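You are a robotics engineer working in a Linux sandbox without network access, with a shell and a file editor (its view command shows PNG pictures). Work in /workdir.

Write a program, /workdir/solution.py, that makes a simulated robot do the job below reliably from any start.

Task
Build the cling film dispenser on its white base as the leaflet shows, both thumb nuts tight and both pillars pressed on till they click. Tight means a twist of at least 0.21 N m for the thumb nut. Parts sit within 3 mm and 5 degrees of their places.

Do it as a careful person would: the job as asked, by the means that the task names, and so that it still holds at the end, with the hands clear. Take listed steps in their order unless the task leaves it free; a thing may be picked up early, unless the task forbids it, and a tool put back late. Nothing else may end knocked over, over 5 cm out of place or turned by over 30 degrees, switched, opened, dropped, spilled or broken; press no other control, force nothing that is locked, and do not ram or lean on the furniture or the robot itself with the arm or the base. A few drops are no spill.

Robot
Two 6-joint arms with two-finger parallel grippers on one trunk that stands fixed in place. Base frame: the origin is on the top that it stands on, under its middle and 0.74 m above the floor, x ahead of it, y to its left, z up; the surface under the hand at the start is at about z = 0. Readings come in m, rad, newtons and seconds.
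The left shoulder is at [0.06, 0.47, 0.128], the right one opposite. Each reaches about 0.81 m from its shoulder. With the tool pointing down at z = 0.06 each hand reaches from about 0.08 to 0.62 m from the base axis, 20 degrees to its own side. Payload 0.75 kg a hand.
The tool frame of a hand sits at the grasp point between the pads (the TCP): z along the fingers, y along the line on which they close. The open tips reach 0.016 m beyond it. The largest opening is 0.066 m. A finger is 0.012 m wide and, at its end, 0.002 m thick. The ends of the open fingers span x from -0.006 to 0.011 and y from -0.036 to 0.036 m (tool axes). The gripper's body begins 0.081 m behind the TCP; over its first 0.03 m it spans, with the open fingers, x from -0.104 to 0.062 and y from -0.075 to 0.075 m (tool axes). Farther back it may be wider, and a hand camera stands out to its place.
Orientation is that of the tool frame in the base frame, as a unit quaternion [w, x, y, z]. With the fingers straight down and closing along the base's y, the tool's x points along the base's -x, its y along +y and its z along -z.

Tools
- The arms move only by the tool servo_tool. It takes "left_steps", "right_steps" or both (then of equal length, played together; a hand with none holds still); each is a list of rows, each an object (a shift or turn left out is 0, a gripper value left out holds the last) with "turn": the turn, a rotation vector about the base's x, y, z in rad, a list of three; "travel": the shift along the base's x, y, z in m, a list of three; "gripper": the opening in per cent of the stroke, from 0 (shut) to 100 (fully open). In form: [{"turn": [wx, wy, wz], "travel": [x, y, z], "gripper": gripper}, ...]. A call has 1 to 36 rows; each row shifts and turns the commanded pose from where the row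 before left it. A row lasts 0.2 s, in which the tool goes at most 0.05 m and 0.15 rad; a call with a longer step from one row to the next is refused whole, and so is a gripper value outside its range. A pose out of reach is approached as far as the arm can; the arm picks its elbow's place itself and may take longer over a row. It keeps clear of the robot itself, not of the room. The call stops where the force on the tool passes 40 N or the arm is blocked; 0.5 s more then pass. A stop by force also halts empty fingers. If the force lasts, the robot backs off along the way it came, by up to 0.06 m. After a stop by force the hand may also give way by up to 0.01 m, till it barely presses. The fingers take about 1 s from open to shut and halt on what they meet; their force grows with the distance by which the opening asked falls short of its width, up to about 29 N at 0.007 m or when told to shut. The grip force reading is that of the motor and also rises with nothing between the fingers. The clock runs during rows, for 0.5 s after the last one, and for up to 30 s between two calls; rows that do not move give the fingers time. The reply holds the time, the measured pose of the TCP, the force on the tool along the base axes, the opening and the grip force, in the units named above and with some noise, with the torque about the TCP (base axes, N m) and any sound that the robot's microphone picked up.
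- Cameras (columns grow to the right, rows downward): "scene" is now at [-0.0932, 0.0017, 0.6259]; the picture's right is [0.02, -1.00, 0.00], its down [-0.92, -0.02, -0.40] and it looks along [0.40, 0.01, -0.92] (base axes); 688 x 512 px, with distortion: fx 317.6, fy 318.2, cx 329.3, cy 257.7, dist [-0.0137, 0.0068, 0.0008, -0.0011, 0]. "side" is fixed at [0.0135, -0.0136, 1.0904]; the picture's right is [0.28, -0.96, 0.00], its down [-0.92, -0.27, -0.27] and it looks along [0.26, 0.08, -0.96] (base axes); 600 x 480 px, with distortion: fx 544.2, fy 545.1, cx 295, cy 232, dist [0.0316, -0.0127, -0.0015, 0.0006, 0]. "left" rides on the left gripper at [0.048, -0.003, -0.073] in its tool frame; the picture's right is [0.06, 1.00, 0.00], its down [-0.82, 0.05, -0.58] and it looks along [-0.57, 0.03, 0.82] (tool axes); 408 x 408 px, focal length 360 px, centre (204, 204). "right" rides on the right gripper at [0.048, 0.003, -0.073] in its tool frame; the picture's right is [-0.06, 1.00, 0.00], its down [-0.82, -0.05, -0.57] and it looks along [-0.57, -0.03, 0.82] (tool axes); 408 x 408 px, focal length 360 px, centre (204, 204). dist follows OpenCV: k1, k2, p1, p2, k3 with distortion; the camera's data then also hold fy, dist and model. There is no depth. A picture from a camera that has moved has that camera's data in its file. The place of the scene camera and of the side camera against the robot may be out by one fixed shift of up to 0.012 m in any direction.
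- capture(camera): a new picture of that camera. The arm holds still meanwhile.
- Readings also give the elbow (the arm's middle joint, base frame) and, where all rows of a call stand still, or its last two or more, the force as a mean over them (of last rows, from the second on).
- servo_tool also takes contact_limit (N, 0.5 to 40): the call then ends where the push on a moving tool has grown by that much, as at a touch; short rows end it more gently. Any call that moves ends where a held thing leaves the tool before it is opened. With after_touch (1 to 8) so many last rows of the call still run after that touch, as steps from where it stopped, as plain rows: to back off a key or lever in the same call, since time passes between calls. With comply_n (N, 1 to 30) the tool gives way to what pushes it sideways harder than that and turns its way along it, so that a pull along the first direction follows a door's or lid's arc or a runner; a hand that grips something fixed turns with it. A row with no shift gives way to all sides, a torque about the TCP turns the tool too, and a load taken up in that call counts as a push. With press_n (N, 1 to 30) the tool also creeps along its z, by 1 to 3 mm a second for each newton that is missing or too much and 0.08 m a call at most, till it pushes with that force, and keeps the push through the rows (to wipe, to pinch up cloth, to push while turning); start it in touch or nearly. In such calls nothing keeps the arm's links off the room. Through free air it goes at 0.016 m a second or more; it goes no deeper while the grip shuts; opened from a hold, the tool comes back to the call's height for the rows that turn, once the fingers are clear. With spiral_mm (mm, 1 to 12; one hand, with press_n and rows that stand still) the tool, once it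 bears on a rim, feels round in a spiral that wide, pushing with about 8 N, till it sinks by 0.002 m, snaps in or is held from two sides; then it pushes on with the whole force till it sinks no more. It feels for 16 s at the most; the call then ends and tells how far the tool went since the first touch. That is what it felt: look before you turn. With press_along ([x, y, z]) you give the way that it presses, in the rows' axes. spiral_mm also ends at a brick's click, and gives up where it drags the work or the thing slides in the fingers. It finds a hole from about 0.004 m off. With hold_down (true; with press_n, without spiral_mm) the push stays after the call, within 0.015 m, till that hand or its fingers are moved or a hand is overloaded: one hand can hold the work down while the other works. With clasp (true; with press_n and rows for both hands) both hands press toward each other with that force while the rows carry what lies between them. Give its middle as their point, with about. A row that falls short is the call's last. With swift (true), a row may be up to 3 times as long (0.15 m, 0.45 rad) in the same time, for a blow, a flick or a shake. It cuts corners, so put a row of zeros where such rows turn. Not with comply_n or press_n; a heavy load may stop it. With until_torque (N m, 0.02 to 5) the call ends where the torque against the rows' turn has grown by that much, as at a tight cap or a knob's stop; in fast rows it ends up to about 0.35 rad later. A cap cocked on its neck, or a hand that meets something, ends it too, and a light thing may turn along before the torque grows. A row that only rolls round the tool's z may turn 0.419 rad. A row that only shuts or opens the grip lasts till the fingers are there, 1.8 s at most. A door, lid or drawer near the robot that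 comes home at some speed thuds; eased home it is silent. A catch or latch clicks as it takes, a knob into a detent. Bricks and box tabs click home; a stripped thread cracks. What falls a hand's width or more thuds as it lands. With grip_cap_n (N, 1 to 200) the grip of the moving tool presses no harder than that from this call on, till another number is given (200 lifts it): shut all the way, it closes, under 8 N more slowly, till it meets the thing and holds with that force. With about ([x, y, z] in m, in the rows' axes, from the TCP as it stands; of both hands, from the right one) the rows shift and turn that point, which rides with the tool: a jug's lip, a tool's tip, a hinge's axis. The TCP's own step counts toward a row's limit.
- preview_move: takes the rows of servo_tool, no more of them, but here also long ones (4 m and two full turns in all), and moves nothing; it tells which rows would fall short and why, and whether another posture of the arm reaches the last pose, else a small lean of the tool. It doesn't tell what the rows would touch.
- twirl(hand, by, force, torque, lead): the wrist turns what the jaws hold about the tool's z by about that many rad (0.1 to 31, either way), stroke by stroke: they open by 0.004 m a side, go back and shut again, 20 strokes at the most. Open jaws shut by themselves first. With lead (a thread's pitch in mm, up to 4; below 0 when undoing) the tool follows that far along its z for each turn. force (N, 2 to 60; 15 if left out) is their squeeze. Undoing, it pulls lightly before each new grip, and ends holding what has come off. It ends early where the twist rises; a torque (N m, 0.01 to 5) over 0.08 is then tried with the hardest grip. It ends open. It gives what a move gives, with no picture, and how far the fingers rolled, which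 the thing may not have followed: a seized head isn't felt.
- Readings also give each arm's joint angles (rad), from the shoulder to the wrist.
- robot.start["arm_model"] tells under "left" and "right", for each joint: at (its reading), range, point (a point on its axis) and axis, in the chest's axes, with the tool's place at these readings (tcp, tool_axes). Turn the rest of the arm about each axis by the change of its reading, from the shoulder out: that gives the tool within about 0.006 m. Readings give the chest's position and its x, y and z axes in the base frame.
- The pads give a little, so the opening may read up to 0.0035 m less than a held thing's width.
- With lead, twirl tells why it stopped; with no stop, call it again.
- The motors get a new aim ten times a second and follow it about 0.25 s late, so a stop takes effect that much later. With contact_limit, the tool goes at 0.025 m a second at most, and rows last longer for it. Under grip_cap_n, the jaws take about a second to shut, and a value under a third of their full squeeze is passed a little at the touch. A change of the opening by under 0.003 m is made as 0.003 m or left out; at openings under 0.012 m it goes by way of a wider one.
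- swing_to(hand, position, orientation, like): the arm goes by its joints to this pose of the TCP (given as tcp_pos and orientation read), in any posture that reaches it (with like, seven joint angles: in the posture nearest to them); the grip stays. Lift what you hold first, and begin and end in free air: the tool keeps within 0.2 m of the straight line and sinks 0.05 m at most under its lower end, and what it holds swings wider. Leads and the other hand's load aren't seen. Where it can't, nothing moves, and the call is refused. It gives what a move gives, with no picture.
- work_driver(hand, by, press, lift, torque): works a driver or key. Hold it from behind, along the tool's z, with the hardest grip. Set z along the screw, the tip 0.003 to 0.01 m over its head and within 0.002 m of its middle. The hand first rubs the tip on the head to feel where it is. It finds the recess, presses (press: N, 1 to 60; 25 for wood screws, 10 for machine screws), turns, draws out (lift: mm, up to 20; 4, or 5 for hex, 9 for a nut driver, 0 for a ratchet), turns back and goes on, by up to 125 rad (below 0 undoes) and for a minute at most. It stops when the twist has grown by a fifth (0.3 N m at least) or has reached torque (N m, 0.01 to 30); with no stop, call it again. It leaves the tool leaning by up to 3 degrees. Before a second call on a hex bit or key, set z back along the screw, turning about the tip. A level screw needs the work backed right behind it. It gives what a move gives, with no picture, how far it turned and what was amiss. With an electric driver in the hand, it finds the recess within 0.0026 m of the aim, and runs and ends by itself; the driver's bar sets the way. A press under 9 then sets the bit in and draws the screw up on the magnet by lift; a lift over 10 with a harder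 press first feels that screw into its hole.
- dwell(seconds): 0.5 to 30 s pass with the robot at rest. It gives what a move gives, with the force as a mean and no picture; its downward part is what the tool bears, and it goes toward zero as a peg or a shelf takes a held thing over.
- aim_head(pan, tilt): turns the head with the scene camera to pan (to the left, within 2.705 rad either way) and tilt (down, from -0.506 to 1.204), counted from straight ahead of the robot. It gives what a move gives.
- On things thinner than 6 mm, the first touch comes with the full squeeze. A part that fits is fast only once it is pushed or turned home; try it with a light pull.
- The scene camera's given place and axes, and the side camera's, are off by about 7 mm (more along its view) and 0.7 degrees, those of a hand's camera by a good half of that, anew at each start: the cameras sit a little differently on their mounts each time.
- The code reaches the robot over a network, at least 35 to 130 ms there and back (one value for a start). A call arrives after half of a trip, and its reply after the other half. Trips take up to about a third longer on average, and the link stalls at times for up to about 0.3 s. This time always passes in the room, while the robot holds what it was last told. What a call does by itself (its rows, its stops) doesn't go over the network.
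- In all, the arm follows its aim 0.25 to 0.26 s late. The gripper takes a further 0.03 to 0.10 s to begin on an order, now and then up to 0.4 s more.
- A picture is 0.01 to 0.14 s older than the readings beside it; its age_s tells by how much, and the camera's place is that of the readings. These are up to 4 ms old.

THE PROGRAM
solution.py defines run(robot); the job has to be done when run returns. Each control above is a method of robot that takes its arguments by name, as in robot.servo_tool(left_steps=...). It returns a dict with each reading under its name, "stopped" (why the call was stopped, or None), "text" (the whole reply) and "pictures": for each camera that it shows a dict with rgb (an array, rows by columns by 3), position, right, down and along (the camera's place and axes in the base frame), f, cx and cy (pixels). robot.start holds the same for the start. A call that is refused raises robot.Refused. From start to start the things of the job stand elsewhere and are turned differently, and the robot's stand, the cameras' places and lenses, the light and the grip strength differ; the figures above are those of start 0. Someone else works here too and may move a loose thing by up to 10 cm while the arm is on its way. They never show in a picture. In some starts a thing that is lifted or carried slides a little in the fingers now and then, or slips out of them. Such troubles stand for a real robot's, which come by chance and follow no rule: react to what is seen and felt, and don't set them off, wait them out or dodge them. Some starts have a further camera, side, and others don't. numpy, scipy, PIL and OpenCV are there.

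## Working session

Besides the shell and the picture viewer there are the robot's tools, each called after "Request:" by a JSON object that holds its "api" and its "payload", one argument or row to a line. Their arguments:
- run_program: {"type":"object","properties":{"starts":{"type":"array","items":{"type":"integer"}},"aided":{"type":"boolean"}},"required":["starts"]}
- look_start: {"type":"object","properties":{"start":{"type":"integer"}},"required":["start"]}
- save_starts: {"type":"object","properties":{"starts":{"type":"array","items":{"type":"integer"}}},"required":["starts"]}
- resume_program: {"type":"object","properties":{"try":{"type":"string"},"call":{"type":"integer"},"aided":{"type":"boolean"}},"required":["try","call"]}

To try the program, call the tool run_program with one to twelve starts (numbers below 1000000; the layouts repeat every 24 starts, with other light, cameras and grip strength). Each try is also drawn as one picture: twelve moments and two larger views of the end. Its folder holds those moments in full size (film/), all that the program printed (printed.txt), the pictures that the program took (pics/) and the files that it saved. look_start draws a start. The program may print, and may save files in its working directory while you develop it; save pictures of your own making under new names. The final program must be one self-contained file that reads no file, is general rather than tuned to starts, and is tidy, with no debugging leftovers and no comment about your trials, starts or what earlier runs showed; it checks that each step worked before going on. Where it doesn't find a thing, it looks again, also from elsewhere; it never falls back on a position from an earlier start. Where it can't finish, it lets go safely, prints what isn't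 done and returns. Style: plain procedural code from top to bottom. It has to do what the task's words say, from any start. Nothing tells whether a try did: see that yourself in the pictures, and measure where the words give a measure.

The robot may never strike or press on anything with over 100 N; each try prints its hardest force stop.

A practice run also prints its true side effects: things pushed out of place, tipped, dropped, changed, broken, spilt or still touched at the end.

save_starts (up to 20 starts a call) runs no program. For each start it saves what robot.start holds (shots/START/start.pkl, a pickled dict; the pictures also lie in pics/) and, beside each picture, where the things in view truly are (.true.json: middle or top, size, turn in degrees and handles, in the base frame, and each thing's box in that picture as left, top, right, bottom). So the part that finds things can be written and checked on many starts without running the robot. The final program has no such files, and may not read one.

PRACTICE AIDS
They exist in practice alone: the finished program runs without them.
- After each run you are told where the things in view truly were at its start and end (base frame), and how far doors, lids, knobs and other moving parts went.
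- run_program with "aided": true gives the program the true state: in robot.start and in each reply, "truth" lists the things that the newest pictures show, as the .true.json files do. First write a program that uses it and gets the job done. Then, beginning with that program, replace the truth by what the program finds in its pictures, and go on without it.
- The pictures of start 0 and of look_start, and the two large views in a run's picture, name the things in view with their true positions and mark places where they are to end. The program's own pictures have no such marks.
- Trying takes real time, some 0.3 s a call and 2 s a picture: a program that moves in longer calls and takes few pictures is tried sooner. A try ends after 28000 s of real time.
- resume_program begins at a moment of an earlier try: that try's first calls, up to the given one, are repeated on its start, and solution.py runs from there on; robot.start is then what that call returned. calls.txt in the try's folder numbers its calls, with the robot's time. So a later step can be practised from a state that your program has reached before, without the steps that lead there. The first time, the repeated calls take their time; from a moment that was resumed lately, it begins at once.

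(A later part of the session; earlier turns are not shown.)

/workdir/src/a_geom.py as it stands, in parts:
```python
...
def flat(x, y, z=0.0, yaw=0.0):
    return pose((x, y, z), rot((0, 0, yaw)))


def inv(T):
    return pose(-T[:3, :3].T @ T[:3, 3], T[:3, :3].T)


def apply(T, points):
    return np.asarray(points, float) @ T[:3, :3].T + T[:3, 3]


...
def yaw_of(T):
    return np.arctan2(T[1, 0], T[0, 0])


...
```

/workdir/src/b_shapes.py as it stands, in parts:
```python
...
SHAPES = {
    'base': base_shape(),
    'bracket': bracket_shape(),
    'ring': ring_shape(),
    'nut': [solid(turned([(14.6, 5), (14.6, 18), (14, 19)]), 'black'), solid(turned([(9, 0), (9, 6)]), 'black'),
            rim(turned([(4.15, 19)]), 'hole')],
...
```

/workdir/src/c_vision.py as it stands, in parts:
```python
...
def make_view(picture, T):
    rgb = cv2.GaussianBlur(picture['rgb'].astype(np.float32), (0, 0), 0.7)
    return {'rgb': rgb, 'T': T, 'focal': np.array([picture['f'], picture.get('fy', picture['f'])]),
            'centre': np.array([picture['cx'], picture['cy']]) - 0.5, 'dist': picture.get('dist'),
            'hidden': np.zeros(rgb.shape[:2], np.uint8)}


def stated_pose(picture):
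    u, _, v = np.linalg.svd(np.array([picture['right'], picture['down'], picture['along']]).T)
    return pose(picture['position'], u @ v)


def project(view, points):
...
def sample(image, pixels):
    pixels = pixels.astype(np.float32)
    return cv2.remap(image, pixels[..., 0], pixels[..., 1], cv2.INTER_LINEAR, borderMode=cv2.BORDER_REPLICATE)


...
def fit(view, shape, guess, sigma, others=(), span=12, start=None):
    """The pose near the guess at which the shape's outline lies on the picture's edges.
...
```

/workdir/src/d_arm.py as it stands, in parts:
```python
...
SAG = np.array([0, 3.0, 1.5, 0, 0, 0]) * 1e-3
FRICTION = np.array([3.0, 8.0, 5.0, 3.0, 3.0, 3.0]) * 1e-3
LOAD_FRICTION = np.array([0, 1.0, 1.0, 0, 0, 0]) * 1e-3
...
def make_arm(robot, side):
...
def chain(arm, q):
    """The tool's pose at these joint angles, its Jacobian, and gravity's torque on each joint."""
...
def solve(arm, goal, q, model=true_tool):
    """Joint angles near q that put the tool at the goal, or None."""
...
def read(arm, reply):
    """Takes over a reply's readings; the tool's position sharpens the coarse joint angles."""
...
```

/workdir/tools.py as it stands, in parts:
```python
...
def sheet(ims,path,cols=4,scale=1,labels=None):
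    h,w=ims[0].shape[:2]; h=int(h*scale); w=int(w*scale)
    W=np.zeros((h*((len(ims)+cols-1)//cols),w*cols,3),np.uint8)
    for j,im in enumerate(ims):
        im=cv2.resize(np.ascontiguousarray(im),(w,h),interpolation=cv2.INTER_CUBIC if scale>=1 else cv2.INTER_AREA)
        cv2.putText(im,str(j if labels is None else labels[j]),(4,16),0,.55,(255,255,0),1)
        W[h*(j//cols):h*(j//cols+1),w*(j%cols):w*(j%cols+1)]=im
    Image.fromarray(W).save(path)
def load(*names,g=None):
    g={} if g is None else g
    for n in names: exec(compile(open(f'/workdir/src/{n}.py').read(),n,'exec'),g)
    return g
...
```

```bash
cd /workdir
cat > an10.py <<'EOF'
from tools import *
V=load('a_geom','b_shapes','c_vision','d_arm'); globals().update(V)
np.set_printoptions(linewidth=220,suppress=True,precision=2)
class R: pass
for mode in ('long','short'):
  print(mode); ALL=[[] for j in range(6)]
  for k in range(3):
    C,L=pickle.load(open(f'runs/009_start{k}/log.pkl','rb')); r=R(); r.start=C[0][2]
    for s in ('left','right'):
        a=make_arm(r,s); X=[[] for j in range(6)]
        for l in L:
            if l[0]=='follow' and l[1]==s and (l[8]>2)==(mode=='long'):
                _,_,q0,qg,qe,way,trim,ex,n=l; ld=chain(a,qg)[2]
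                off=-SAG*ld+trim+way*(FRICTION+LOAD_FRICTION*np.abs(ld)+ex); need=off+qg-qe
                for j in range(6):
                    if way[j] and abs(qe[j]-q0[j])>(0.03 if mode=='long' else .0007): X[j].append((need[j]*1000,ld[j],way[j]))
        for j in range(6): ALL[j]+=X[j]
        o=[]
        for j in range(6):
            x=np.array(X[j])
            if len(x)<4: continue
            A=np.c_[np.ones(len(x)),x[:,2]]; p=np.linalg.lstsq(A,x[:,0],rcond=None)[0]; o.append('j%d c%.1f f%.1f sd%.1f'%(j,p[0],p[1],(x[:,0]-A@p).std()))
        print(k,s,' | '.join(o))
  for j in range(6):
    x=np.array(ALL[j]); A=np.c_[np.ones(len(x)),x[:,1],x[:,2],x[:,2]*np.abs(x[:,1])]; p=np.linalg.solve(A.T@A+np.diag([0,.01,0,.01]),A.T@x[:,0]); print(j,len(x),'load',x[:,1].mean().round(2),x[:,1].std().round(2),p,(x[:,0]-A@p).std().round(2))
EOF
python an10.py
```

```text
long
0 left j0 c0.7 f2.2 sd1.8 | j1 c-11.5 f9.5 sd4.0 | j2 c-10.9 f8.1 sd2.9 | j3 c-1.5 f2.9 sd2.4 | j4 c2.3 f3.3 sd3.4 | j5 c0.7 f3.4 sd3.2
0 right j0 c-1.4 f3.4 sd1.7 | j1 c-17.0 f11.5 sd5.8 | j2 c-4.7 f6.8 sd10.7 | j3 c-0.5 f4.0 sd2.5 | j4 c-2.6 f2.4 sd6.7 | j5 c-0.6 f2.8 sd2.3
1 left j0 c0.3 f2.9 sd2.5 | j1 c-16.1 f13.0 sd4.2 | j2 c-10.6 f10.3 sd6.2 | j3 c1.2 f2.7 sd1.9 | j4 c1.5 f4.5 sd5.2 | j5 c-0.1 f4.6 sd3.2
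1 right j0 c-0.8 f3.7 sd2.1 | j1 c-15.1 f9.9 sd3.0 | j2 c-3.3 f6.9 sd3.4 | j3 c1.1 f4.3 sd2.0 | j4 c-2.5 f2.9 sd2.5 | j5 c-0.9 f3.1 sd2.6
2 left j0 c-0.5 f2.8 sd1.7 | j1 c-13.6 f10.8 sd4.0 | j2 c-7.5 f7.8 sd3.8 | j3 c0.2 f3.1 sd3.0 | j4 c0.2 f3.9 sd3.4 | j5 c-0.3 f3.5 sd3.3
2 right j0 c-1.3 f2.6 sd2.1 | j1 c-15.1 f11.0 sd5.4 | j2 c-11.6 f7.9 sd5.3 | j3 c1.2 f3.1 sd4.1 | j4 c2.7 f2.5 sd3.8 | j5 c0.4 f2.9 sd3.9
0 152 load 0.0 0.0 [-0.49  0.    2.92  0.  ] 2.19
1 151 load 8.1 2.06 [-0.63 -1.86  5.15  0.91] 3.6
2 153 load 5.08 0.19 [-10.86   0.55  13.21  -1.06] 6.91
3 142 load -0.01 0.14 [  0.07 -15.18   2.75  -4.72] 2.45
4 162 load -0.02 0.13 [ 0.28 -3.93  2.86  3.52] 4.94
5 167 load 0.0 0.0 [-0.08  0.    3.45  0.  ] 3.24
short
0 left j0 c-0.5 f2.7 sd1.9 | j1 c-13.5 f11.5 sd5.3 | j2 c-11.9 f4.2 sd4.4 | j3 c-1.4 f2.8 sd2.3 | j4 c2.4 f3.5 sd2.7 | j5 c0.9 f2.3 sd3.0
0 right j0 c-1.4 f3.3 sd1.5 | j1 c-22.0 f14.2 sd8.8 | j2 c2.2 f6.8 sd16.9 | j3 c-1.4 f4.4 sd2.7 | j4 c-3.1 f2.3 sd5.2 | j5 c-1.2 f2.7 sd3.1
1 left j0 c0.5 f2.6 sd1.7 | j1 c-19.3 f14.6 sd4.2 | j2 c-10.6 f8.4 sd6.9 | j3 c1.0 f3.6 sd2.1 | j4 c1.3 f1.9 sd3.6 | j5 c1.0 f3.8 sd3.0
1 right j0 c-0.1 f3.7 sd2.1 | j1 c-18.1 f13.4 sd3.5 | j2 c-4.3 f8.7 sd2.7 | j3 c1.3 f7.0 sd3.7 | j4 c-1.8 f2.6 sd2.6 | j5 c-0.2 f3.1 sd4.1
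2 left j0 c-0.1 f2.9 sd2.1 | j1 c-14.1 f12.3 sd4.6 | j2 c-6.4 f10.5 sd1.4 | j3 c1.1 f3.9 sd3.0 | j4 c-1.5 f5.0 sd3.0 | j5 c0.3 f3.8 sd3.3
2 right j0 c-1.4 f2.9 sd1.5 | j1 c-17.8 f14.3 sd6.4 | j2 c-20.5 f10.7 sd11.5 | j3 c2.3 f4.7 sd4.3 | j4 c4.8 f2.8 sd5.3 | j5 c-1.0 f2.9 sd3.6
0 417 load 0.0 0.0 [-0.49  0.    3.02  0.  ] 1.98
1 381 load 9.11 2.15 [-0.38 -1.91  5.34  0.91] 4.87
2 108 load 5.11 0.16 [ 69.83 -15.53 -93.73  20.24] 13.73
3 82 load 0.03 0.17 [  0.82 -13.98   3.82   0.74] 2.73
4 330 load -0.02 0.14 [ 0.11 -8.56  3.27 -3.02] 4.63
5 333 load 0.0 0.0 [-0.08  0.    3.07  0.  ] 3.5
```

```bash
cd /workdir && cat > an11.py <<'EOF'
from tools import *
V=load('a_geom','b_shapes','c_vision','d_arm'); globals().update(V)
np.set_printoptions(linewidth=220,suppress=True,precision=1)
class R: pass
SAG2=np.array([0,1.9,1.5,14,6,0])*1e-3; F2=np.array([3,5.2,8,3,3,3.2])*1e-3; LF=np.array([0,.9,0,0,0,0])*1e-3
for k,s in ((0,'right'),(2,'right'),(1,'left')):
    C,L=pickle.load(open(f'runs/009_start{k}/log.pkl','rb')); r=R(); r.start=C[0][2]
    a=make_arm(r,s); print(k,s)
    for l in L:
        if l[0]=='follow' and l[1]==s and l[8]>2:
            _,_,q0,qg,qe,way,trim,ex,n=l; T,J,ld=chain(a,qg)
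            off=-SAG*ld+trim+way*(FRICTION+LOAD_FRICTION*np.abs(ld)+ex); need=off+qg-qe
            e=need-(-SAG2*ld+way*(F2+LF*np.abs(ld)))
            print('  q',qg[1:3].round(2)*100,way[1:3],'e',e*1000,'cart',(J@e)*1000)
    txt=set(x for c in C for x in c[2]['text'].split('\n') if not any(x.startswith(p) for p in ('time','left_','right_','chest','head','left joints','right joints')))
    print(list(txt)[:10])
EOF
python an11.py
```

```text
0 right
  q [-21. 189.] [ 1. -1.] e [-1.2  1.1  3.4  2.1  1.3  2. ] cart [-0.8 -0.5 -1.4 -1.6  6.  -3.4]
  q [ 26. 172.] [ 1. -1.] e [-0.3  3.  -3.6 -3.2  0.4 -1. ] cart [ 1.1  0.  -0.4 -2.1 -2.3  2. ]
  q [ 41. 143.] [ 1. -1.] e [ 0.5  1.4 -2.2 -3.6  0.2  1.3] cart [ 0.6  0.2 -0.2 -1.3 -3.2  0.2]
  q [ 20. 154.] [-1.  1.] e [-0.5 -0.6  0.2 -0.8 -0.3 -1.5] cart [ 0.3 -0.1  0.2  0.2 -1.1  1.1]
  q [ 23. 174.] [1. 1.] e [-3.4  4.6 -2.3  1.  -3.5 -4.4] cart [ 2.   0.3 -1.1  1.7 -1.5 -0.6]
  q [ 28. 136.] [ 1. -1.] e [-0.3  2.3 -4.3  0.1  1.6 -1.2] cart [ 0.4  0.6  0.3  0.4 -0.1  0.8]
  q [ 60. 106.] [ 1. -1.] e [-3.6  4.2 -3.4 -0.7 -0.3 -0.8] cart [ 2.   0.3 -1.1 -0.8 -0.5 -2.7]
  q [  2. 192.] [-1.  1.] e [-0.8  2.2 -3.   2.5  2.2  0.5] cart [ 0.   0.3 -0.1 -0.7  2.  -3.2]
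  q [ 47. 114.] [ 1. -1.] e [-1.9 -0.9  5.2 -0.7 -4.7  0.9] cart [ 1.  -0.3 -1.1  0.2 -0.6 -0.4]
  q [ 40. 147.] [ 1. -1.] e [ 1.  -1.9  4.9 -0.5 -4.3  0.5] cart [-0.7 -0.  -0.5  1.  -0.9  1.5]
  q [66. 95.] [-1.  1.] e [-0.2  1.7 -3.9  1.3 -0.8  1.5] cart [ 0.2  0.9  0.2  2.8 -0.1 -1.8]
  q [99. 39.] [ 1. -1.] e [ -2.8 -19.7  52.6   2.8 -33.8  -3.7] cart [ 0.7 -0.7 -4.1  2.8  2.1 -0.3]
  q [ 17. 157.] [-1.  1.] e [-2.7  2.3  1.6  2.1 -4.8 -3.1] cart [ 0.8  0.4 -1.5  0.9  1.8  0.7]
  q [ 34. 154.] [ 1. -1.] e [-2.  -0.4  4.4 -1.4 -4.9  0.7] cart [ 0.8 -0.9 -1.1  0.  -1.6 -2.2]
  q [ 33. 144.] [-1. -1.] e [-3.2  1.4 -2.3  1.9  1.6  0.6] cart [ 1.1 -0.3  0.   0.4  2.  -4.2]
  q [ 61. 107.] [ 1. -1.] e [-1.2 -0.5 -1.3 -1.5  3.8  2.8] cart [ 0.8 -0.6  0.7 -2.1 -1.4 -4. ]
  q [64. 96.] [ 0. -0.] e [-0.2  2.4  2.4 -0.7  3.5 -2. ] cart [-0.3 -1.1 -2.4 -7.6  2.5  2.2]
  q [86. 39.] [ 1. -1.] e [-2.5  4.3 -5.5 -0.8  5.9  1.5] cart [ 1.3 -1.  -0.9 -4.9  1.2 -2.8]
  q [ 18. 161.] [-1.  1.] e [-1.9 -3.3  2.2 -2.  -0.5 -3.2] cart [ 0.6 -1.1  0.6  0.5 -3.7  1.4]
  q [ 64. 107.] [ 1. -1.] e [-0.4 -4.9  8.   0.6 -8.5 -1.9] cart [ 0.  -0.1 -0.   5.2 -1.3  1.7]
  q [  6. 177.] [-1.  1.] e [ 0.5 -7.2  6.6 -1.8 -4.3  1.1] cart [-0.3 -1.   1.   4.4 -2.8  0.8]
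  q [ -5. 203.] [-1.  1.] e [-3.6 -4.3  3.9  4.3 -3.6 -4.2] cart [ 0.5 -0.8  0.6  4.8 -0.3 -1.5]
  q [  5. 194.] [ 1. -1.] e [ 1.4 -1.7 -0.2 -2.3  0.7 -2. ] cart [-0.2  0.1  0.7 -1.  -2.7  4.3]
  q [ 32. 131.] [ 1. -1.] e [ 0.1 -2.8  3.3 -3.1 -2.9 -0.8] cart [ 0.4 -0.5  0.3  0.8 -3.9  0.8]
  q [ 47. 121.] [1. 1.] e [-1.4 -5.9  9.7 -0.6 -5.7  6.5] cart [ 0.2 -1.4 -0.1  1.9 -2.4 -6.9]
  q [ 30. 168.] [-1.  1.] e [ 1.1 -3.2  3.1 -2.8 -1.2 -0.5] cart [-0.4 -0.5  0.6  0.  -3.   2.7]
  q [ 56. 115.] [ 1. -1.] e [-1.4 -3.6  8.   1.  -7.8 -1.4] cart [ 0.3 -0.6 -0.5  3.2 -1.6 -0.7]
  q [-21. 189.] [-1.  1.] e [-1.5 -3.1  2.4 -0.6 -2.3 -2. ] cart [ 0.1 -0.7  0.2  1.2 -2.8  0.5]
  q [-39. 189.] [ 0. -1.] e [-6.   1.2  1.8 -1.7 -1.6 -5.4] cart [ 0.1 -1.8 -0.8 -1.7  1.4 -0.7]
['taken']
2 right
  q [-21. 189.] [ 1. -1.] e [-1.6 -0.8 -1.1  2.   1.   2.8] cart [ 0.  -0.1  0.6  2.1  0.4 -4.6]
  q [ 41. 114.] [ 1. -1.] e [-0.6  1.3  1.6 -0.3 -4.3  4.1] cart [ 0.6  0.4 -1.1  0.7 -1.2 -4.8]
  q [ 22. 144.] [-1.  1.] e [-0.6  0.4 -2.4  0.1  1.9  3.9] cart [ 0.3 -0.1  0.5 -0.1 -0.2 -4.6]
  q [  4. 193.] [-1.  1.] e [-6.1  1.1  0.3  4.4  2.1 -7.5] cart [ 1.2 -0.9 -0.3  1.1  3.5 -0.1]
  q [ 22. 158.] [ 1. -1.] e [-0.   0.5 -3.3 -2.7  0.3 -1.6] cart [ 0.8  0.5  0.6  1.6 -3.9  2.2]
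  q [ 27. 128.] [-1.  1.] e [ 2.   4.3 -6.4  0.3  2.4  1.8] cart [-0.1  1.5  0.   0.   0.2 -0.1]
  q [ 30. 164.] [1. 1.] e [-1.5 -0.2  0.9 -0.9  2.7 -0.6] cart [ 0.3 -1.1 -0.3 -3.3  1.1 -0.5]
  q [ 36. 128.] [ 1. -1.] e [ 0.   1.4 -3.2 -1.   3.2  2.4] cart [ 0.2  0.1  0.4 -1.  -1.  -3.1]
  q [ 51. 106.] [ 1. -1.] e [ 2.  -4.3  8.1 -2.  -2.3  3.2] cart [-0.8 -0.9 -0.1 -1.6 -2.4 -0.4]
  q [ 51. 112.] [-1.  1.] e [-1.8 -3.   3.7 -1.6 -3.7 -1.3] cart [ 1.1 -0.4  0.4  2.6 -2.2 -0.3]
  q [ 53. 119.] [1. 1.] e [-2.2  1.1 -1.4  0.5 -0.3 -1.8] cart [ 1.   0.1 -0.2  0.7  0.6 -0.4]
  q [81. 76.] [ 1. -1.] e [-1.  -0.7  5.   0.5 -5.7  1.7] cart [ 0.4  0.1 -1.1  1.6 -0.  -2.6]
  q [ 35. 156.] [-1.  1.] e [-2.7  0.6 -7.9  1.7  5.7 -1.6] cart [ 1.3  0.7  1.9  2.1  0.7 -1.8]
  q [101.  40.] [ 1. -1.] e [-0.7 -9.2 -8.8 -2.6  4.6 -0.1] cart [ 1.1  0.5  8.1 12.2 -6.4 -0.2]
  q [ 53. 102.] [-1.  1.] e [-2.8  3.7 -2.6 -0.   8.  -2.3] cart [ 1.1 -1.2 -1.2 -8.   2.5  1.2]
  q [96. 50.] [ 1. -1.] e [-1.3 -0.6 -2.5 -0.5 -2.9  1.2] cart [ 1.   0.7  0.8  5.9 -2.1 -1.5]
  q [ 37. 134.] [-1.  1.] e [-3.1 -4.6 -2.1  0.1  5.6 -1.9] cart [ 0.6 -1.3  2.7  1.5 -0.7 -0.2]
  q [85. 63.] [ 1. -1.] e [ 0.2  6.4 -7.2 -2.8  3.3  6.4] cart [ 0.6  0.2 -1.6 -5.  -1.  -5.3]
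  q [ -9. 181.] [-1.  1.] e [-4.   1.9 -7.   1.3  7.3 -0.2] cart [ 1.1 -0.3  1.4 -1.   2.3 -3.8]
  q [ 25. 159.] [ 1. -1.] e [-0.4  2.8 -8.6 -2.8  9.   3.1] cart [ 0.9  0.2  1.3 -4.1 -0.7 -2.8]
  q [-14. 226.] [-1.  1.] e [ -6.5   2.3  -6.6  13.    4.4 -13. ] cart [ 1.7  1.   1.3  3.   3.6 -1.6]
  q [ 57. 121.] [ 1. -1.] e [ -1.8   3.9 -13.3   0.4  11.9  -0.8] cart [ 1.2  0.5  1.9 -2.1  1.4 -1. ]
  q [ 53. 117.] [-1.  1.] e [-1.5 -3.2  1.2  1.3  1.5  7. ] cart [ 0.2 -0.7  1.4 -1.7  2.8 -6.8]
  q [ 46. 138.] [-1.  1.] e [ -2.7   5.1 -13.2   1.6   7.2   0.8] cart [ 1.9  1.2  1.4  1.6  0.6 -4. ]
  q [ -1. 170.] [-1.  1.] e [ -0.4   3.6 -10.8  -1.    6.6  -2.5] cart [ 1.3  0.7  2.  -0.7 -1.2  1.5]
  q [ 36. 138.] [ 1. -1.] e [-2.   2.6 -8.7 -2.3  7.5  2.1] cart [ 1.5 -0.3  1.3 -2.8 -0.5 -2.1]
  q [ 40. 138.] [ 1. -1.] e [-1.4  3.  -6.4  3.7  4.9  2.3] cart [ 0.3  0.6  0.6  0.6  3.6 -4.3]
  q [-21. 189.] [-1.  1.] e [-0.1  1.9 -4.   3.5  3.  -1.7] cart [0.  0.8 0.6 2.3 2.8 1.1]
  q [-39. 189.] [ 0. -1.] e [ 1.9  0.9 -0.9  3.   3.5  4.3] cart [-0.4  1.1  0.1  3.   3.5 -2.1]
['taken']
1 left
  q [-21. 189.] [ 1. -1.] e [-3.8  2.1 -2.5  1.8 -2.6 -2.3] cart [ 1.5 -0.1  0.1 -3.2 -1.3  1.8]
  q [76. 52.] [ 1. -1.] e [ -0.4  10.3 -19.9  -1.4  11.9   3.9] cart [ 0.9 -0.   0.1  4.  -1.2  0.9]
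  q [ 31. 135.] [-1.  1.] e [-1.4 -0.3 -0.1 -1.5  1.4 -0. ] cart [ 0.7  0.6  0.2  1.4 -1.   1.3]
  q [ 31. 158.] [0. 1.] e [ 0.6  3.  -2.6  2.9 -3.8 -2.2] cart [-0.3 -1.6 -0.5 -3.8  1.5 -2.4]
  q [ 17. 172.] [-1. -1.] e [-0.8  4.1 -2.6  0.2  4.9  1.3] cart [ 0.1  0.3 -0.9  5.2  4.1  1.4]
  q [ 17. 184.] [1. 1.] e [-0.6 -1.7 -0.1  0.3 -4.  -0.2] cart [ 0.6 -0.7  0.8 -5.2 -2.5  0.7]
  q [104.  38.] [ 1. -1.] e [  0.4  11.3 -23.6   2.5  17.1  -0.6] cart [-0.9  0.1  0.6  3.7  4.3  0.8]
  q [ 29. 164.] [-1.  1.] e [ 0.3  1.7 -5.   3.7  4.1 -1.8] cart [-0.7 -0.7  0.5  0.6  3.4  0.6]
  q [59. 89.] [ 1. -1.] e [ 0.9 -3.4  4.8  0.3  1.8 -1.3] cart [-1.1  0.9  0.3  2.5  1.7 -2.4]
  q [ 58. 105.] [1. 1.] e [ 0.9 -0.1 -3.2  2.2 -3.6  4.4] cart [-0.1 -1.7  1.  -7.  -1.4  3.7]
  q [ 11. 175.] [-1.  1.] e [-1.9 -1.4 -3.4  5.3 -0.9 -3.8] cart [ 0.1 -0.9  1.5 -5.8  2.9 -0.5]
  q [ 10. 173.] [ 1. -1.] e [ 0.2 -0.9 -1.9  4.3  2.4  0.5] cart [-0.8 -0.4  0.8 -2.5  3.3  1.7]
  q [ 44. 140.] [ 1. -1.] e [ 0.1  4.3 -8.4 -0.1  6.3  0.2] cart [ 0.5 -0.8  0.5  1.9  1.1  0.4]
  q [ 59. 118.] [ 1. -1.] e [ 0.9 -2.  -1.2  0.3  2.2 -0.5] cart [-0.5 -0.1  1.4 -1.1  0.  -1.3]
  q [ 32. 128.] [-1.  1.] e [ 0.5  3.8 -5.8  3.7 -0.4 -5.2] cart [-0.4 -1.8  0.  -3.5  2.7 -5.6]
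  q [76. 85.] [ 1. -1.] e [ 2.3  0.4  3.1  1.3 -1.   0. ] cart [-1.5 -0.1 -1.1  1.9  2.  -2.3]
  q [80. 62.] [ 1. -1.] e [ 0.9 -0.3  2.5  1.4 -1.  -1.7] cart [-0.7 -0.1 -0.5  0.5  2.  -2.8]
  q [ 55. 125.] [-1.  1.] e [ 0.5 -0.8  1.4  3.3 -0.2  1.7] cart [-0.9  0.1 -0.1 -0.4  2.8  1.9]
  q [ 36. 133.] [-1.  1.] e [ 0.3  0.6 -2.5  1.9  1.6  1. ] cart [-0.3 -0.4  0.6 -0.9  1.7  0.5]
  q [ 42. 137.] [ 1. -1.] e [ 1.6 -0.8 -6.3  2.1  5.9  2.3] cart [-0.9 -0.9  2.2 -2.   1.3  1.6]
  q [ 27. 144.] [-1.  1.] e [ 4.1  0.7 -1.5 -5.3  4.1  5.6] cart [-1.   0.1  0.1  3.7 -3.1  1. ]
  q [ 57. 111.] [ 1. -1.] e [ 4.4 -0.8 -0.2 -5.2 -4.7  3.1] cart [-0.9 -1.4  0.5 -3.  -6.6 -1.7]
  q [ 31. 148.] [-1.  1.] e [ 0.9 -2.8  3.9 -0.3  0.3 -1.9] cart [-0.9  0.7  0.1  1.1  0.5 -2.8]
  q [75. 79.] [ 1. -1.] e [ 1.5  1.9 -2.   0.4 -8.4  7.5] cart [-0.  -2.2 -0.6 -7.5 -3.7  6.2]
  q [ 60. 115.] [0. 1.] e [ 4.7 -5.9  1.7 -1.2 -1.6  1.6] cart [-1.9 -0.9  2.4 -4.3 -3.7 -3. ]
  q [ 16. 163.] [-1.  1.] e [-0.1 -7.7  7.2  0.1  2.6 -2.8] cart [-1.2  2.3  0.9  1.7  0.5 -3. ]
  q [ 43. 111.] [ 1. -1.] e [ 0.5  1.6 -8.   2.9  7.4 -1.4] cart [-0.7 -0.5  1.7 -0.6  3.3 -2.1]
  q [-21. 189.] [-1.  1.] e [ 0.8 -3.7  3.   1.9  1.5 -0.2] cart [-1.4  0.2  0.2 -1.1  1.8 -0.8]
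  q [-39. 189.] [ 0. -1.] e [ -8.   -4.4   0.4   5.7   3.3 -11.5] cart [-1.3  0.8  0.9 -5.7 -0.7 -3.9]
['taken']
```

```bash
cd /workdir && python - <<'EOF'
import json,pickle,glob,numpy as np
print(open(glob.glob('shots/0/pics/*scene.true.json')[0]).read()[:1500])
for i in range(24):
    st=pickle.load(open(f'shots/{i}/start.pkl','rb')); T={}
    for f in glob.glob(f'shots/{i}/pics/*.true.json'):
        j=json.load(open(f)); j=j if isinstance(j,list) else j.get('things',j)
        for t in j:
            p=t.get('middle') or t.get('top'); T[(t['name'],tuple(np.round(p,3)))]=t
    def g(n): return [(k[1][0],k[1][1],round(t.get('turn',t.get('turn_deg',0)) or 0)) for k,t in T.items() if k[0]==n]
    print(i,np.round(st['head pan, tilt'],2),round(st['pictures']['scene']['f']),'side' in st['pictures'],'leaf',[tuple(map(float,x)) for x in g('leaflet')],'br',[tuple(map(float,x)) for x in g('side bracket')])
EOF
```

```text
{"time_s": 0.0, "things": [{"name": "side bracket", "centre": [0.371, -0.148, 0.039], "size": [0.066, 0.132, 0.078], "yaw": 87.0, "tilt": 0, "foot_top_z": [0.0, 0.078], "box": [387, 143, 424, 210]}, {"name": "side bracket", "centre": [0.374, -0.319, 0.039], "size": [0.066, 0.132, 0.078], "yaw": -124.0, "tilt": 0, "foot_top_z": [0.0, 0.078], "box": [446, 156, 486, 210]}, {"name": "cup ring", "centre": [0.195, -0.322, 0.018], "size": [0.162, 0.101, 0.008], "yaw": -72.0, "tilt": 0, "foot_top_z": [0.014, 0.022], "box": [451, 229, 525, 273]}, {"name": "roller", "centre": [0.328, 0.403, 0.026], "size": [0.208, 0.034, 0.034], "yaw": -89.0, "tilt": 11, "foot_top_z": [0.006, 0.046], "box": [120, 182, 210, 197]}, {"name": "guide rod", "centre": [0.273, 0.402, 0.026], "size": [0.208, 0.013, 0.013], "yaw": -89.0, "tilt": 10, "foot_top_z": [0.018, 0.034], "box": [113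, 206, 206, 213]}, {"name": "roller", "centre": [0.39, 0.404, 0.026], "size": [0.208, 0.034, 0.034], "yaw": -89.0, "tilt": 11, "foot_top_z": [0.006, 0.046], "box": [127, 160, 214, 175]}, {"name": "guide rod", "centre": [0.445, 0.404, 0.026], "size": [0.208, 0.013, 0.013], "yaw": -89.0, "tilt": 10, "foot_top_z": [0.018, 0.034], "box": [133, 147, 218, 153]}, {"name": "narrow film roll", "centre": [0.518, 0.405, 0.037], "size": [0.16, 0.06, 0.06], "yaw": -89.0, "tilt": 0, "foot_top_z": [0.006, 0.067], "box": [143, 112, 215, 138]}, {"name": "thumb nut", "centre": [0.067, -0.061, 0.01], "size": [0.03, 0.03, 0.019], "yaw": -98.0, "tTraceback (most recent call last):
  File "<stdin>", line 8, in <module>
    return _wrapfunc(a, 'round', decimals=decimals, out=out)
    return _wrapit(obj, method, *args, **kwds)
    result = getattr(arr, method)(*args, **kwds)
TypeError: unsupported operand type(s) for *: 'NoneType' and 'float'
```

```bash
cd /workdir && cat >> tools.py <<'EOF'
import json,glob
def truth(i):
    T={}
    for f in glob.glob(f'/workdir/shots/{i}/pics/*.true.json'):
        for t in json.load(open(f))['things']: T[(t['name'],tuple(t.get('centre') or t.get('top')))]=t
    return list(T.values())
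EOF
python - <<'EOF'
from tools import *
for i in range(24):
    st=pickle.load(open(f'shots/{i}/start.pkl','rb')); T=truth(i)
    def g(n): return [(*t['centre'][:2],t.get('yaw')) for t in T if t['name']==n]
    print(i,np.round(st['head pan, tilt'],2),round(st['pictures']['scene']['f']),np.round(st['pictures']['scene']['position'],2),'side' in st['pictures'],'leaf',g('leaflet'),'br',g('side bracket'),'film',g('narrow film roll'))
print([t for t in truth(0) if t['name'] in('leaflet','roller rack','ring stand')])
print(set(t['name'] for i in range(24) for t in truth(i)))
EOF
python - <<'EOF'
import sys; sys.path.insert(0,'/workdir')
from tools import *
ims=[]
for k in range(3):
    C,L=pickle.load(open(f'/workdir/runs/009_start{k}/log.pkl','rb')); ims.append(C[3][2]['pictures']['scene']['rgb'])
ims.append(cv2.resize(C[0][2]['pictures']['side']['rgb'],(688,512)) if 'side' in C[0][2]['pictures'] else ims[0])
sheet(ims,'/workdir/v/a.png',cols=2)
EOF
```

```text
0 [0.02 1.16] 318 [-0.09  0.    0.63] True leaf [(0.568, -0.097, -91.0)] br [(0.371, -0.148, 87.0), (0.374, -0.319, -124.0)] film [(0.518, 0.405, -89.0)]
1 [-0.15  0.95] 372 [-0.08 -0.01  0.64] True leaf [(0.573, -0.075, -86.0)] br [(0.361, -0.277, 85.0), (0.419, -0.382, -95.0)] film [(0.343, 0.259, -87.0)]
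2 [0.01 0.99] 275 [-0.08  0.    0.64] True leaf [(0.571, -0.043, -92.0)] br [(0.367, -0.219, 84.0), (0.45, -0.358, -116.0)] film [(0.559, 0.337, -107.0)]
3 [-0.03  1.03] 376 [-0.08 -0.    0.64] True leaf [(0.575, 0.007, -87.0)] br [(0.376, -0.213, 83.0), (0.407, -0.347, -123.0)] film [(0.559, 0.351, -93.0)]
4 [0.05 0.95] 278 [-0.08  0.    0.64] True leaf [(0.574, 0.006, -88.0)] br [(0.364, -0.228, 96.0), (0.462, -0.338, -107.0)] film [(0.435, 0.367, -105.0)]
5 [0.01 0.93] 336 [-0.07  0.    0.64] True leaf [(0.58, -0.048, -90.0)] br [(0.365, -0.217, 98.0), (0.434, -0.369, -111.0)] film [(0.533, 0.409, -77.0)]
6 [-0.2   1.01] 274 [-0.08 -0.02  0.64] True leaf [(0.574, -0.119, -87.0)] br [(0.368, -0.318, 82.0), (0.446, -0.466, -103.0)] film [(0.373, 0.301, -79.0)]
7 [0.09 1.03] 291 [-0.08  0.01  0.64] True leaf [(0.558, -0.029, -90.0)] br [(0.358, -0.218, 93.0), (0.374, -0.347, -109.0)] film [(0.471, 0.338, -121.0)]
8 [0.02 1.02] 333 [-0.08  0.    0.64] True leaf [(0.568, -0.045, -91.0)] br [(0.372, -0.191, 76.0), (0.46, -0.336, -61.0)] film [(0.483, 0.324, -108.0)]
9 [0.02 0.93] 358 [-0.07  0.    0.64] True leaf [(0.56, -0.024, -90.0)] br [(0.365, -0.204, 95.0), (0.498, -0.299, -86.0)] film [(0.468, 0.441, -69.0)]
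10 [0.06 1.11] 376 [-0.09  0.    0.63] True leaf [] br [(0.362, -0.146, 97.0), (0.471, -0.304, -110.0)] film [(0.526, 0.447, -80.0)]
11 [-0.02  1.  ] 312 [-0.08 -0.    0.64] True leaf [(0.574, -0.035, -92.0)] br [(0.377, -0.198, 73.0), (0.457, -0.356, -99.0)] film [(0.528, 0.406, -73.0)]
12 [-0.14  0.91] 324 [-0.07 -0.01  0.65] True leaf [(0.573, -0.072, -94.0)] br [(0.377, -0.276, 91.0), (0.441, -0.392, -64.0)] film [(0.425, 0.357, -73.0)]
13 [0.08 0.99] 300 [-0.08  0.01  0.64] True leaf [(0.559, 0.001, -90.0)] br [(0.369, -0.222, 83.0), (0.419, -0.335, -95.0)] film [(0.48, 0.331, -117.0)]
14 [-0.05  1.1 ] 294 [-0.09 -0.    0.63] True leaf [(0.572, -0.008, -91.0)] br [(0.361, -0.24, 87.0), (0.507, -0.343, -94.0)] film [(0.554, 0.331, -104.0)]
15 [0.02 0.99] 312 [-0.08  0.    0.64] True leaf [(0.572, 0.018, -94.0)] br [(0.364, -0.18, 92.0), (0.424, -0.372, -121.0)] film [(0.5, 0.426, -78.0)]
16 [-0.2   1.02] 329 [-0.08 -0.02  0.64] True leaf [(0.574, -0.12, -88.0)] br [(0.378, -0.329, 70.0), (0.411, -0.479, -80.0)] film [(0.396, 0.316, -75.0)]
17 [-0.15  1.02] 279 [-0.08 -0.01  0.64] True leaf [(0.579, -0.144, -88.0)] br [(0.367, -0.294, 83.0), (0.426, -0.458, -113.0)] film [(0.377, 0.301, -79.0)]
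18 [-0.2  1. ] 288 [-0.08 -0.02  0.64] True leaf [(0.584, -0.095, -89.0)] br [(0.376, -0.301, 98.0), (0.456, -0.41, -78.0)] film [(0.432, 0.325, -81.0)]
19 [-0.01  1.03] 341 [-0.08 -0.    0.64] True leaf [(0.568, 0.019, -88.0)] br [(0.362, -0.196, 87.0), (0.45, -0.347, -88.0)] film [(0.498, 0.415, -87.0)]
20 [0.03 0.95] 332 [-0.08  0.    0.64] True leaf [(0.579, 0.043, -88.0)] br [(0.372, -0.164, 83.0), (0.378, -0.286, -97.0)] film [(0.522, 0.378, -93.0)]
21 [-0.05  0.98] 373 [-0.08 -0.    0.64] True leaf [(0.581, -0.001, -91.0)] br [(0.37, -0.197, 94.0), (0.428, -0.343, -52.0)] film [(0.553, 0.333, -103.0)]
22 [0.08 0.91] 357 [-0.07  0.01  0.65] True leaf [] br [(0.373, -0.132, 81.0), (0.428, -0.264, -110.0)] film [(0.554, 0.443, -91.0)]
23 [0.02 1.  ] 359 [-0.08  0.    0.64] True leaf [(0.573, -0.029, -89.0)] br [(0.367, -0.234, 91.0), (0.46, -0.336, -88.0)] film [(0.467, 0.353, -104.0)]
[{'name': 'roller rack', 'centre': [0.401, 0.404, 0.016], 'size': [0.2, 0.287, 0.032], 'yaw': -89.0, 'tilt': 0, 'foot_top_z': [0.0, 0.032], 'box': [20, 0, 279, 173]}, {'name': 'leaflet', 'centre': [0.568, -0.097, 0.133], 'size': [0.42, 0.193, 0.265], 'yaw': -91.0, 'tilt': 0, 'foot_top_z': [0.0, 0.265]}, {'name': 'ring stand', 'centre': [0.195, -0.322, 0.007], 'size': [0.064, 0.12, 0.014], 'yaw': -72.0, 'tilt': 0, 'foot_top_z': [0.0, 0.014]}]
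{'pillar', 'narrow film roll', 'leaflet', 'thumb nut', 'roller rack', 'cup ring', 'roller', 'guide rod', 'ring stand', 'side bracket'}
```

View /workdir/v/a.png

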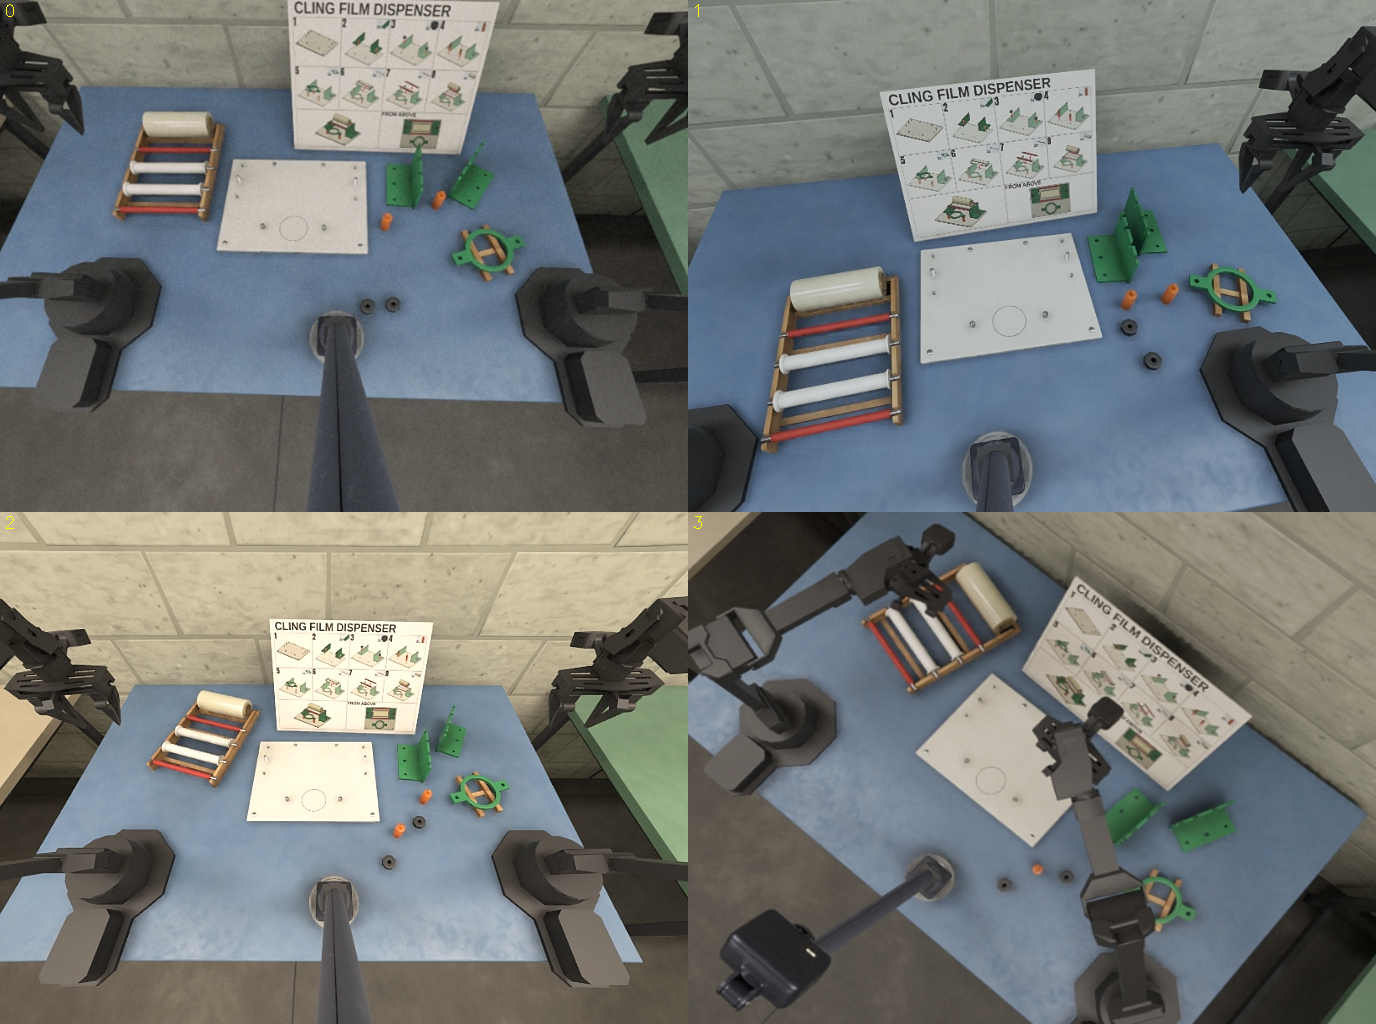

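```bash
cd /workdir && cat > an12.py <<'EOF'
from tools import *
V=load('a_geom','b_shapes','c_vision','d_arm'); globals().update(V)
np.set_printoptions(linewidth=220,suppress=True,precision=0)
C,L=pickle.load(open('runs/009_start1/log.pkl','rb')); p=C[3][2]['pictures']['scene']; v=make_view(p,stated_pose(p))
def back(v,px,z):
    P=np.array([.4,0,z])
    for i in range(8):
        f=project(v,P); J=np.stack([(project(v,P+1e-4*e)-f)/1e-4 for e in np.eye(3)[:2]],1); P[:2]+=np.linalg.solve(J,np.array(px)-f)
    return P
for px,z in (((227,240),0),((409,209),0),((192,92),.265),((406,70),.265)): print(back(v,px,z)*1000)
for i in range(24):
    st=pickle.load(open(f'shots/{i}/start.pkl','rb')); p=st['pictures']['scene']; v=make_view(p,stated_pose(p))
    T,sh=max((fit(v, SHAPES['base'], flat(0.31, y, 0.01), [.02, .02, .02, .015, .015, .1], span=14)[:2] for y in np.arange(-.08, .14, .03)), key=lambda t: t[1])
    g=np.array([(x,y,0) for x in np.linspace(-.1,.1,9) for y in np.linspace(-.15,.15,11)]); c=sample(v['rgb'],project(v,apply(T,g))[None])[0]; w=np.percentile(c,70,axis=0)
    v['T']=flat(*T[:2,3],.01,yaw_of(T))@inv(T)@v['T']; o=''
    def col(P,f,r=5):
        u=project(v,np.array(P)).round().astype(int); c=v['rgb'][max(0,u[1]-r):u[1]+r+1,max(0,u[0]-r):u[0]+r+1].reshape(-1,3)/w*200
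        return c[np.argsort(f(c))[-8]] if len(c)>9 else np.zeros(3)
    t={x['name']:x['centre'] for x in truth(i)}
    for n,f in (('side bracket',lambda c:c[:,1]-c[:,0]),('pillar',lambda c:c[:,0]-c[:,2]),('guide rod',lambda c:c[:,0]-c[:,1]),('ring stand',lambda c:c[:,0]-c[:,2]),('thumb nut',lambda c:-c.sum(1)),('roller',lambda c:c.sum(1)),('narrow film roll',lambda c:c[:,0])):
        o+=' %s%s'%(n.split()[-1][:3],col(t[n],f).astype(int))
    print(i,'%.2f'%sh,T[:3,3]*1000,w,o,'tab',col([.14,.15,0],lambda c:c[:,2]).astype(int))
EOF
python an12.py
```

```text
[454. 130.   0.]
[ 482. -289.    0.]
[591. 136. 265.]
[ 606. -271.  265.]
0 0.87 [316.  89.   1.] [198. 192. 182.]  bra[ 53 117  77] pil[180  99  46] rod[160  68  64] sta[161 128  90] nut[47 48 49] rol[218 218 223] rol[216 216 209] tab [106 133 167]
1 0.90 [298. -46.   4.] [178. 182. 179.]  bra[ 56 124  83] pil[199 116  63] rod[174  72  67] sta[178 160 139] nut[58 62 70] rol[216 217 220] rol[216 215 209] tab [ 74  93 119]
2 0.87 [315.  43.   6.] [255. 244. 218.]  bra[ 61 122  81] pil[193 108  57] rod[157  70  67] sta[169 132  96] nut[37 36 35] rol[200 208 220] rol[198 202 195] tab [109 129 161]
3 0.89 [305.  47.   6.] [166. 154. 135.]  bra[ 54 120  76] pil[210 121  68] rod[157  62  57] sta[182 148 109] nut[21 18 16] rol[216 218 226] rol[224 226 223] tab [ 96 120 154]
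4 0.88 [315.  41. -10.] [178. 172. 163.]  bra[45 77 58] pil[179  94  45] rod[167  73  71] sta[150 119  87] nut[42 44 48] rol[232 235 242] rol[225 226 220] tab [ 98 121 155]
5 0.89 [301.  60.  -2.] [188. 204. 199.]  bra[59 60 61] pil[195 107  49] rod[174  78  73] sta[150 121  92] nut[33 35 36] rol[215 217 225] rol[220 221 221] tab [107 129 159]
6 0.87 [315. -51.   6.] [198. 194. 179.]  bra[ 55 117  77] pil[192 112  58] rod[169  75  70] sta[178 150 113] nut[44 44 44] rol[221 222 228] rol[226 227 230] tab [117 144 176]
7 0.90 [306.  46.   1.] [184. 177. 157.]  bra[34 72 45] pil[182  97  38] rod[180  80  73] sta[178 146 101] nut[32 32 32] rol[221 224 237] rol[214 215 211] tab [106 126 156]
8 0.90 [308.  49.  -1.] [183. 181. 171.]  bra[40 96 65] pil[215 126  73] rod[160  66  63] sta[171 138 104] nut[23 23 25] rol[221 221 228] rol[226 227 223] tab [ 97 120 155]
9 0.91 [311.  49.   9.] [169. 169. 159.]  bra[43 91 62] pil[191  98  40] rod[181  79  75] sta[149 118  86] nut[17 18 19] rol[241 244 255] rol[245 245 247] tab [101 123 155]
10 0.91 [316.  96. -12.] [193. 187. 167.]  bra[40 91 58] pil[201 111  54] rod[163  70  66] sta[164 130  94] nut[16 16 15] rol[222 224 234] rol[215 215 211] tab [ 97 120 152]
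11 0.87 [305.  57.  -1.] [188. 180. 163.]  bra[ 55 118  78] pil[191 105  55] rod[147  63  60] sta[168 138 104] nut[37 37 37] rol[228 230 238] rol[217 217 208] tab [104 127 163]
12 0.86 [311.  -6.  21.] [177. 171. 157.]  bra[33 80 58] pil[194 103  49] rod[164  69  65] sta[174 144 111] nut[31 33 33] rol[223 224 231] rol[236 237 234] tab [ 99 123 158]
13 0.91 [322.  56.   9.] [175. 174. 172.]  bra[39 83 56] pil[202 111  59] rod[180  78  76] sta[154 124  93] nut[36 37 40] rol[227 228 235] rol[229 229 225] tab [110 133 170]
14 0.89 [308.  39.  -2.] [189. 177. 162.]  bra[35 75 54] pil[183  96  45] rod[173  77  75] sta[127  98  67] nut[34 39 47] rol[232 233 242] rol[234 235 234] tab [104 127 162]
15 0.92 [319.  52.   0.] [183. 183. 171.]  bra[ 50 115  76] pil[204 116  67] rod[167  74  70] sta[181 149 111] nut[29 33 40] rol[228 229 237] rol[221 219 210] tab [101 124 157]
16 0.88 [309. -56.  13.] [179. 175. 162.]  bra[31 82 54] pil[187  97  47] rod[164  68  64] sta[184 152 115] nut[32 33 33] rol[220 222 226] rol[235 236 235] tab [104 130 169]
17 0.85 [306. -47.   0.] [181. 176. 167.]  bra[ 49 109  73] pil[189 101  48] rod[165  71  68] sta[167 138 107] nut[32 34 36] rol[233 234 240] rol[236 237 232] tab [ 96 122 158]
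18 0.85 [313. -61.   5.] [209. 205. 197.]  bra[46 91 70] pil[177  95  47] rod[175  78  74] sta[165 137 105] nut[35 40 47] rol[222 223 229] rol[227 226 223] tab [110 136 173]Traceback (most recent call last):
  File "/workdir/an12.py", line 21, in <module>
    o+=' %s%s'%(n.split()[-1][:3],col(t[n],f).astype(int))
                                      ~^^^
KeyError: 'ring stand'
```

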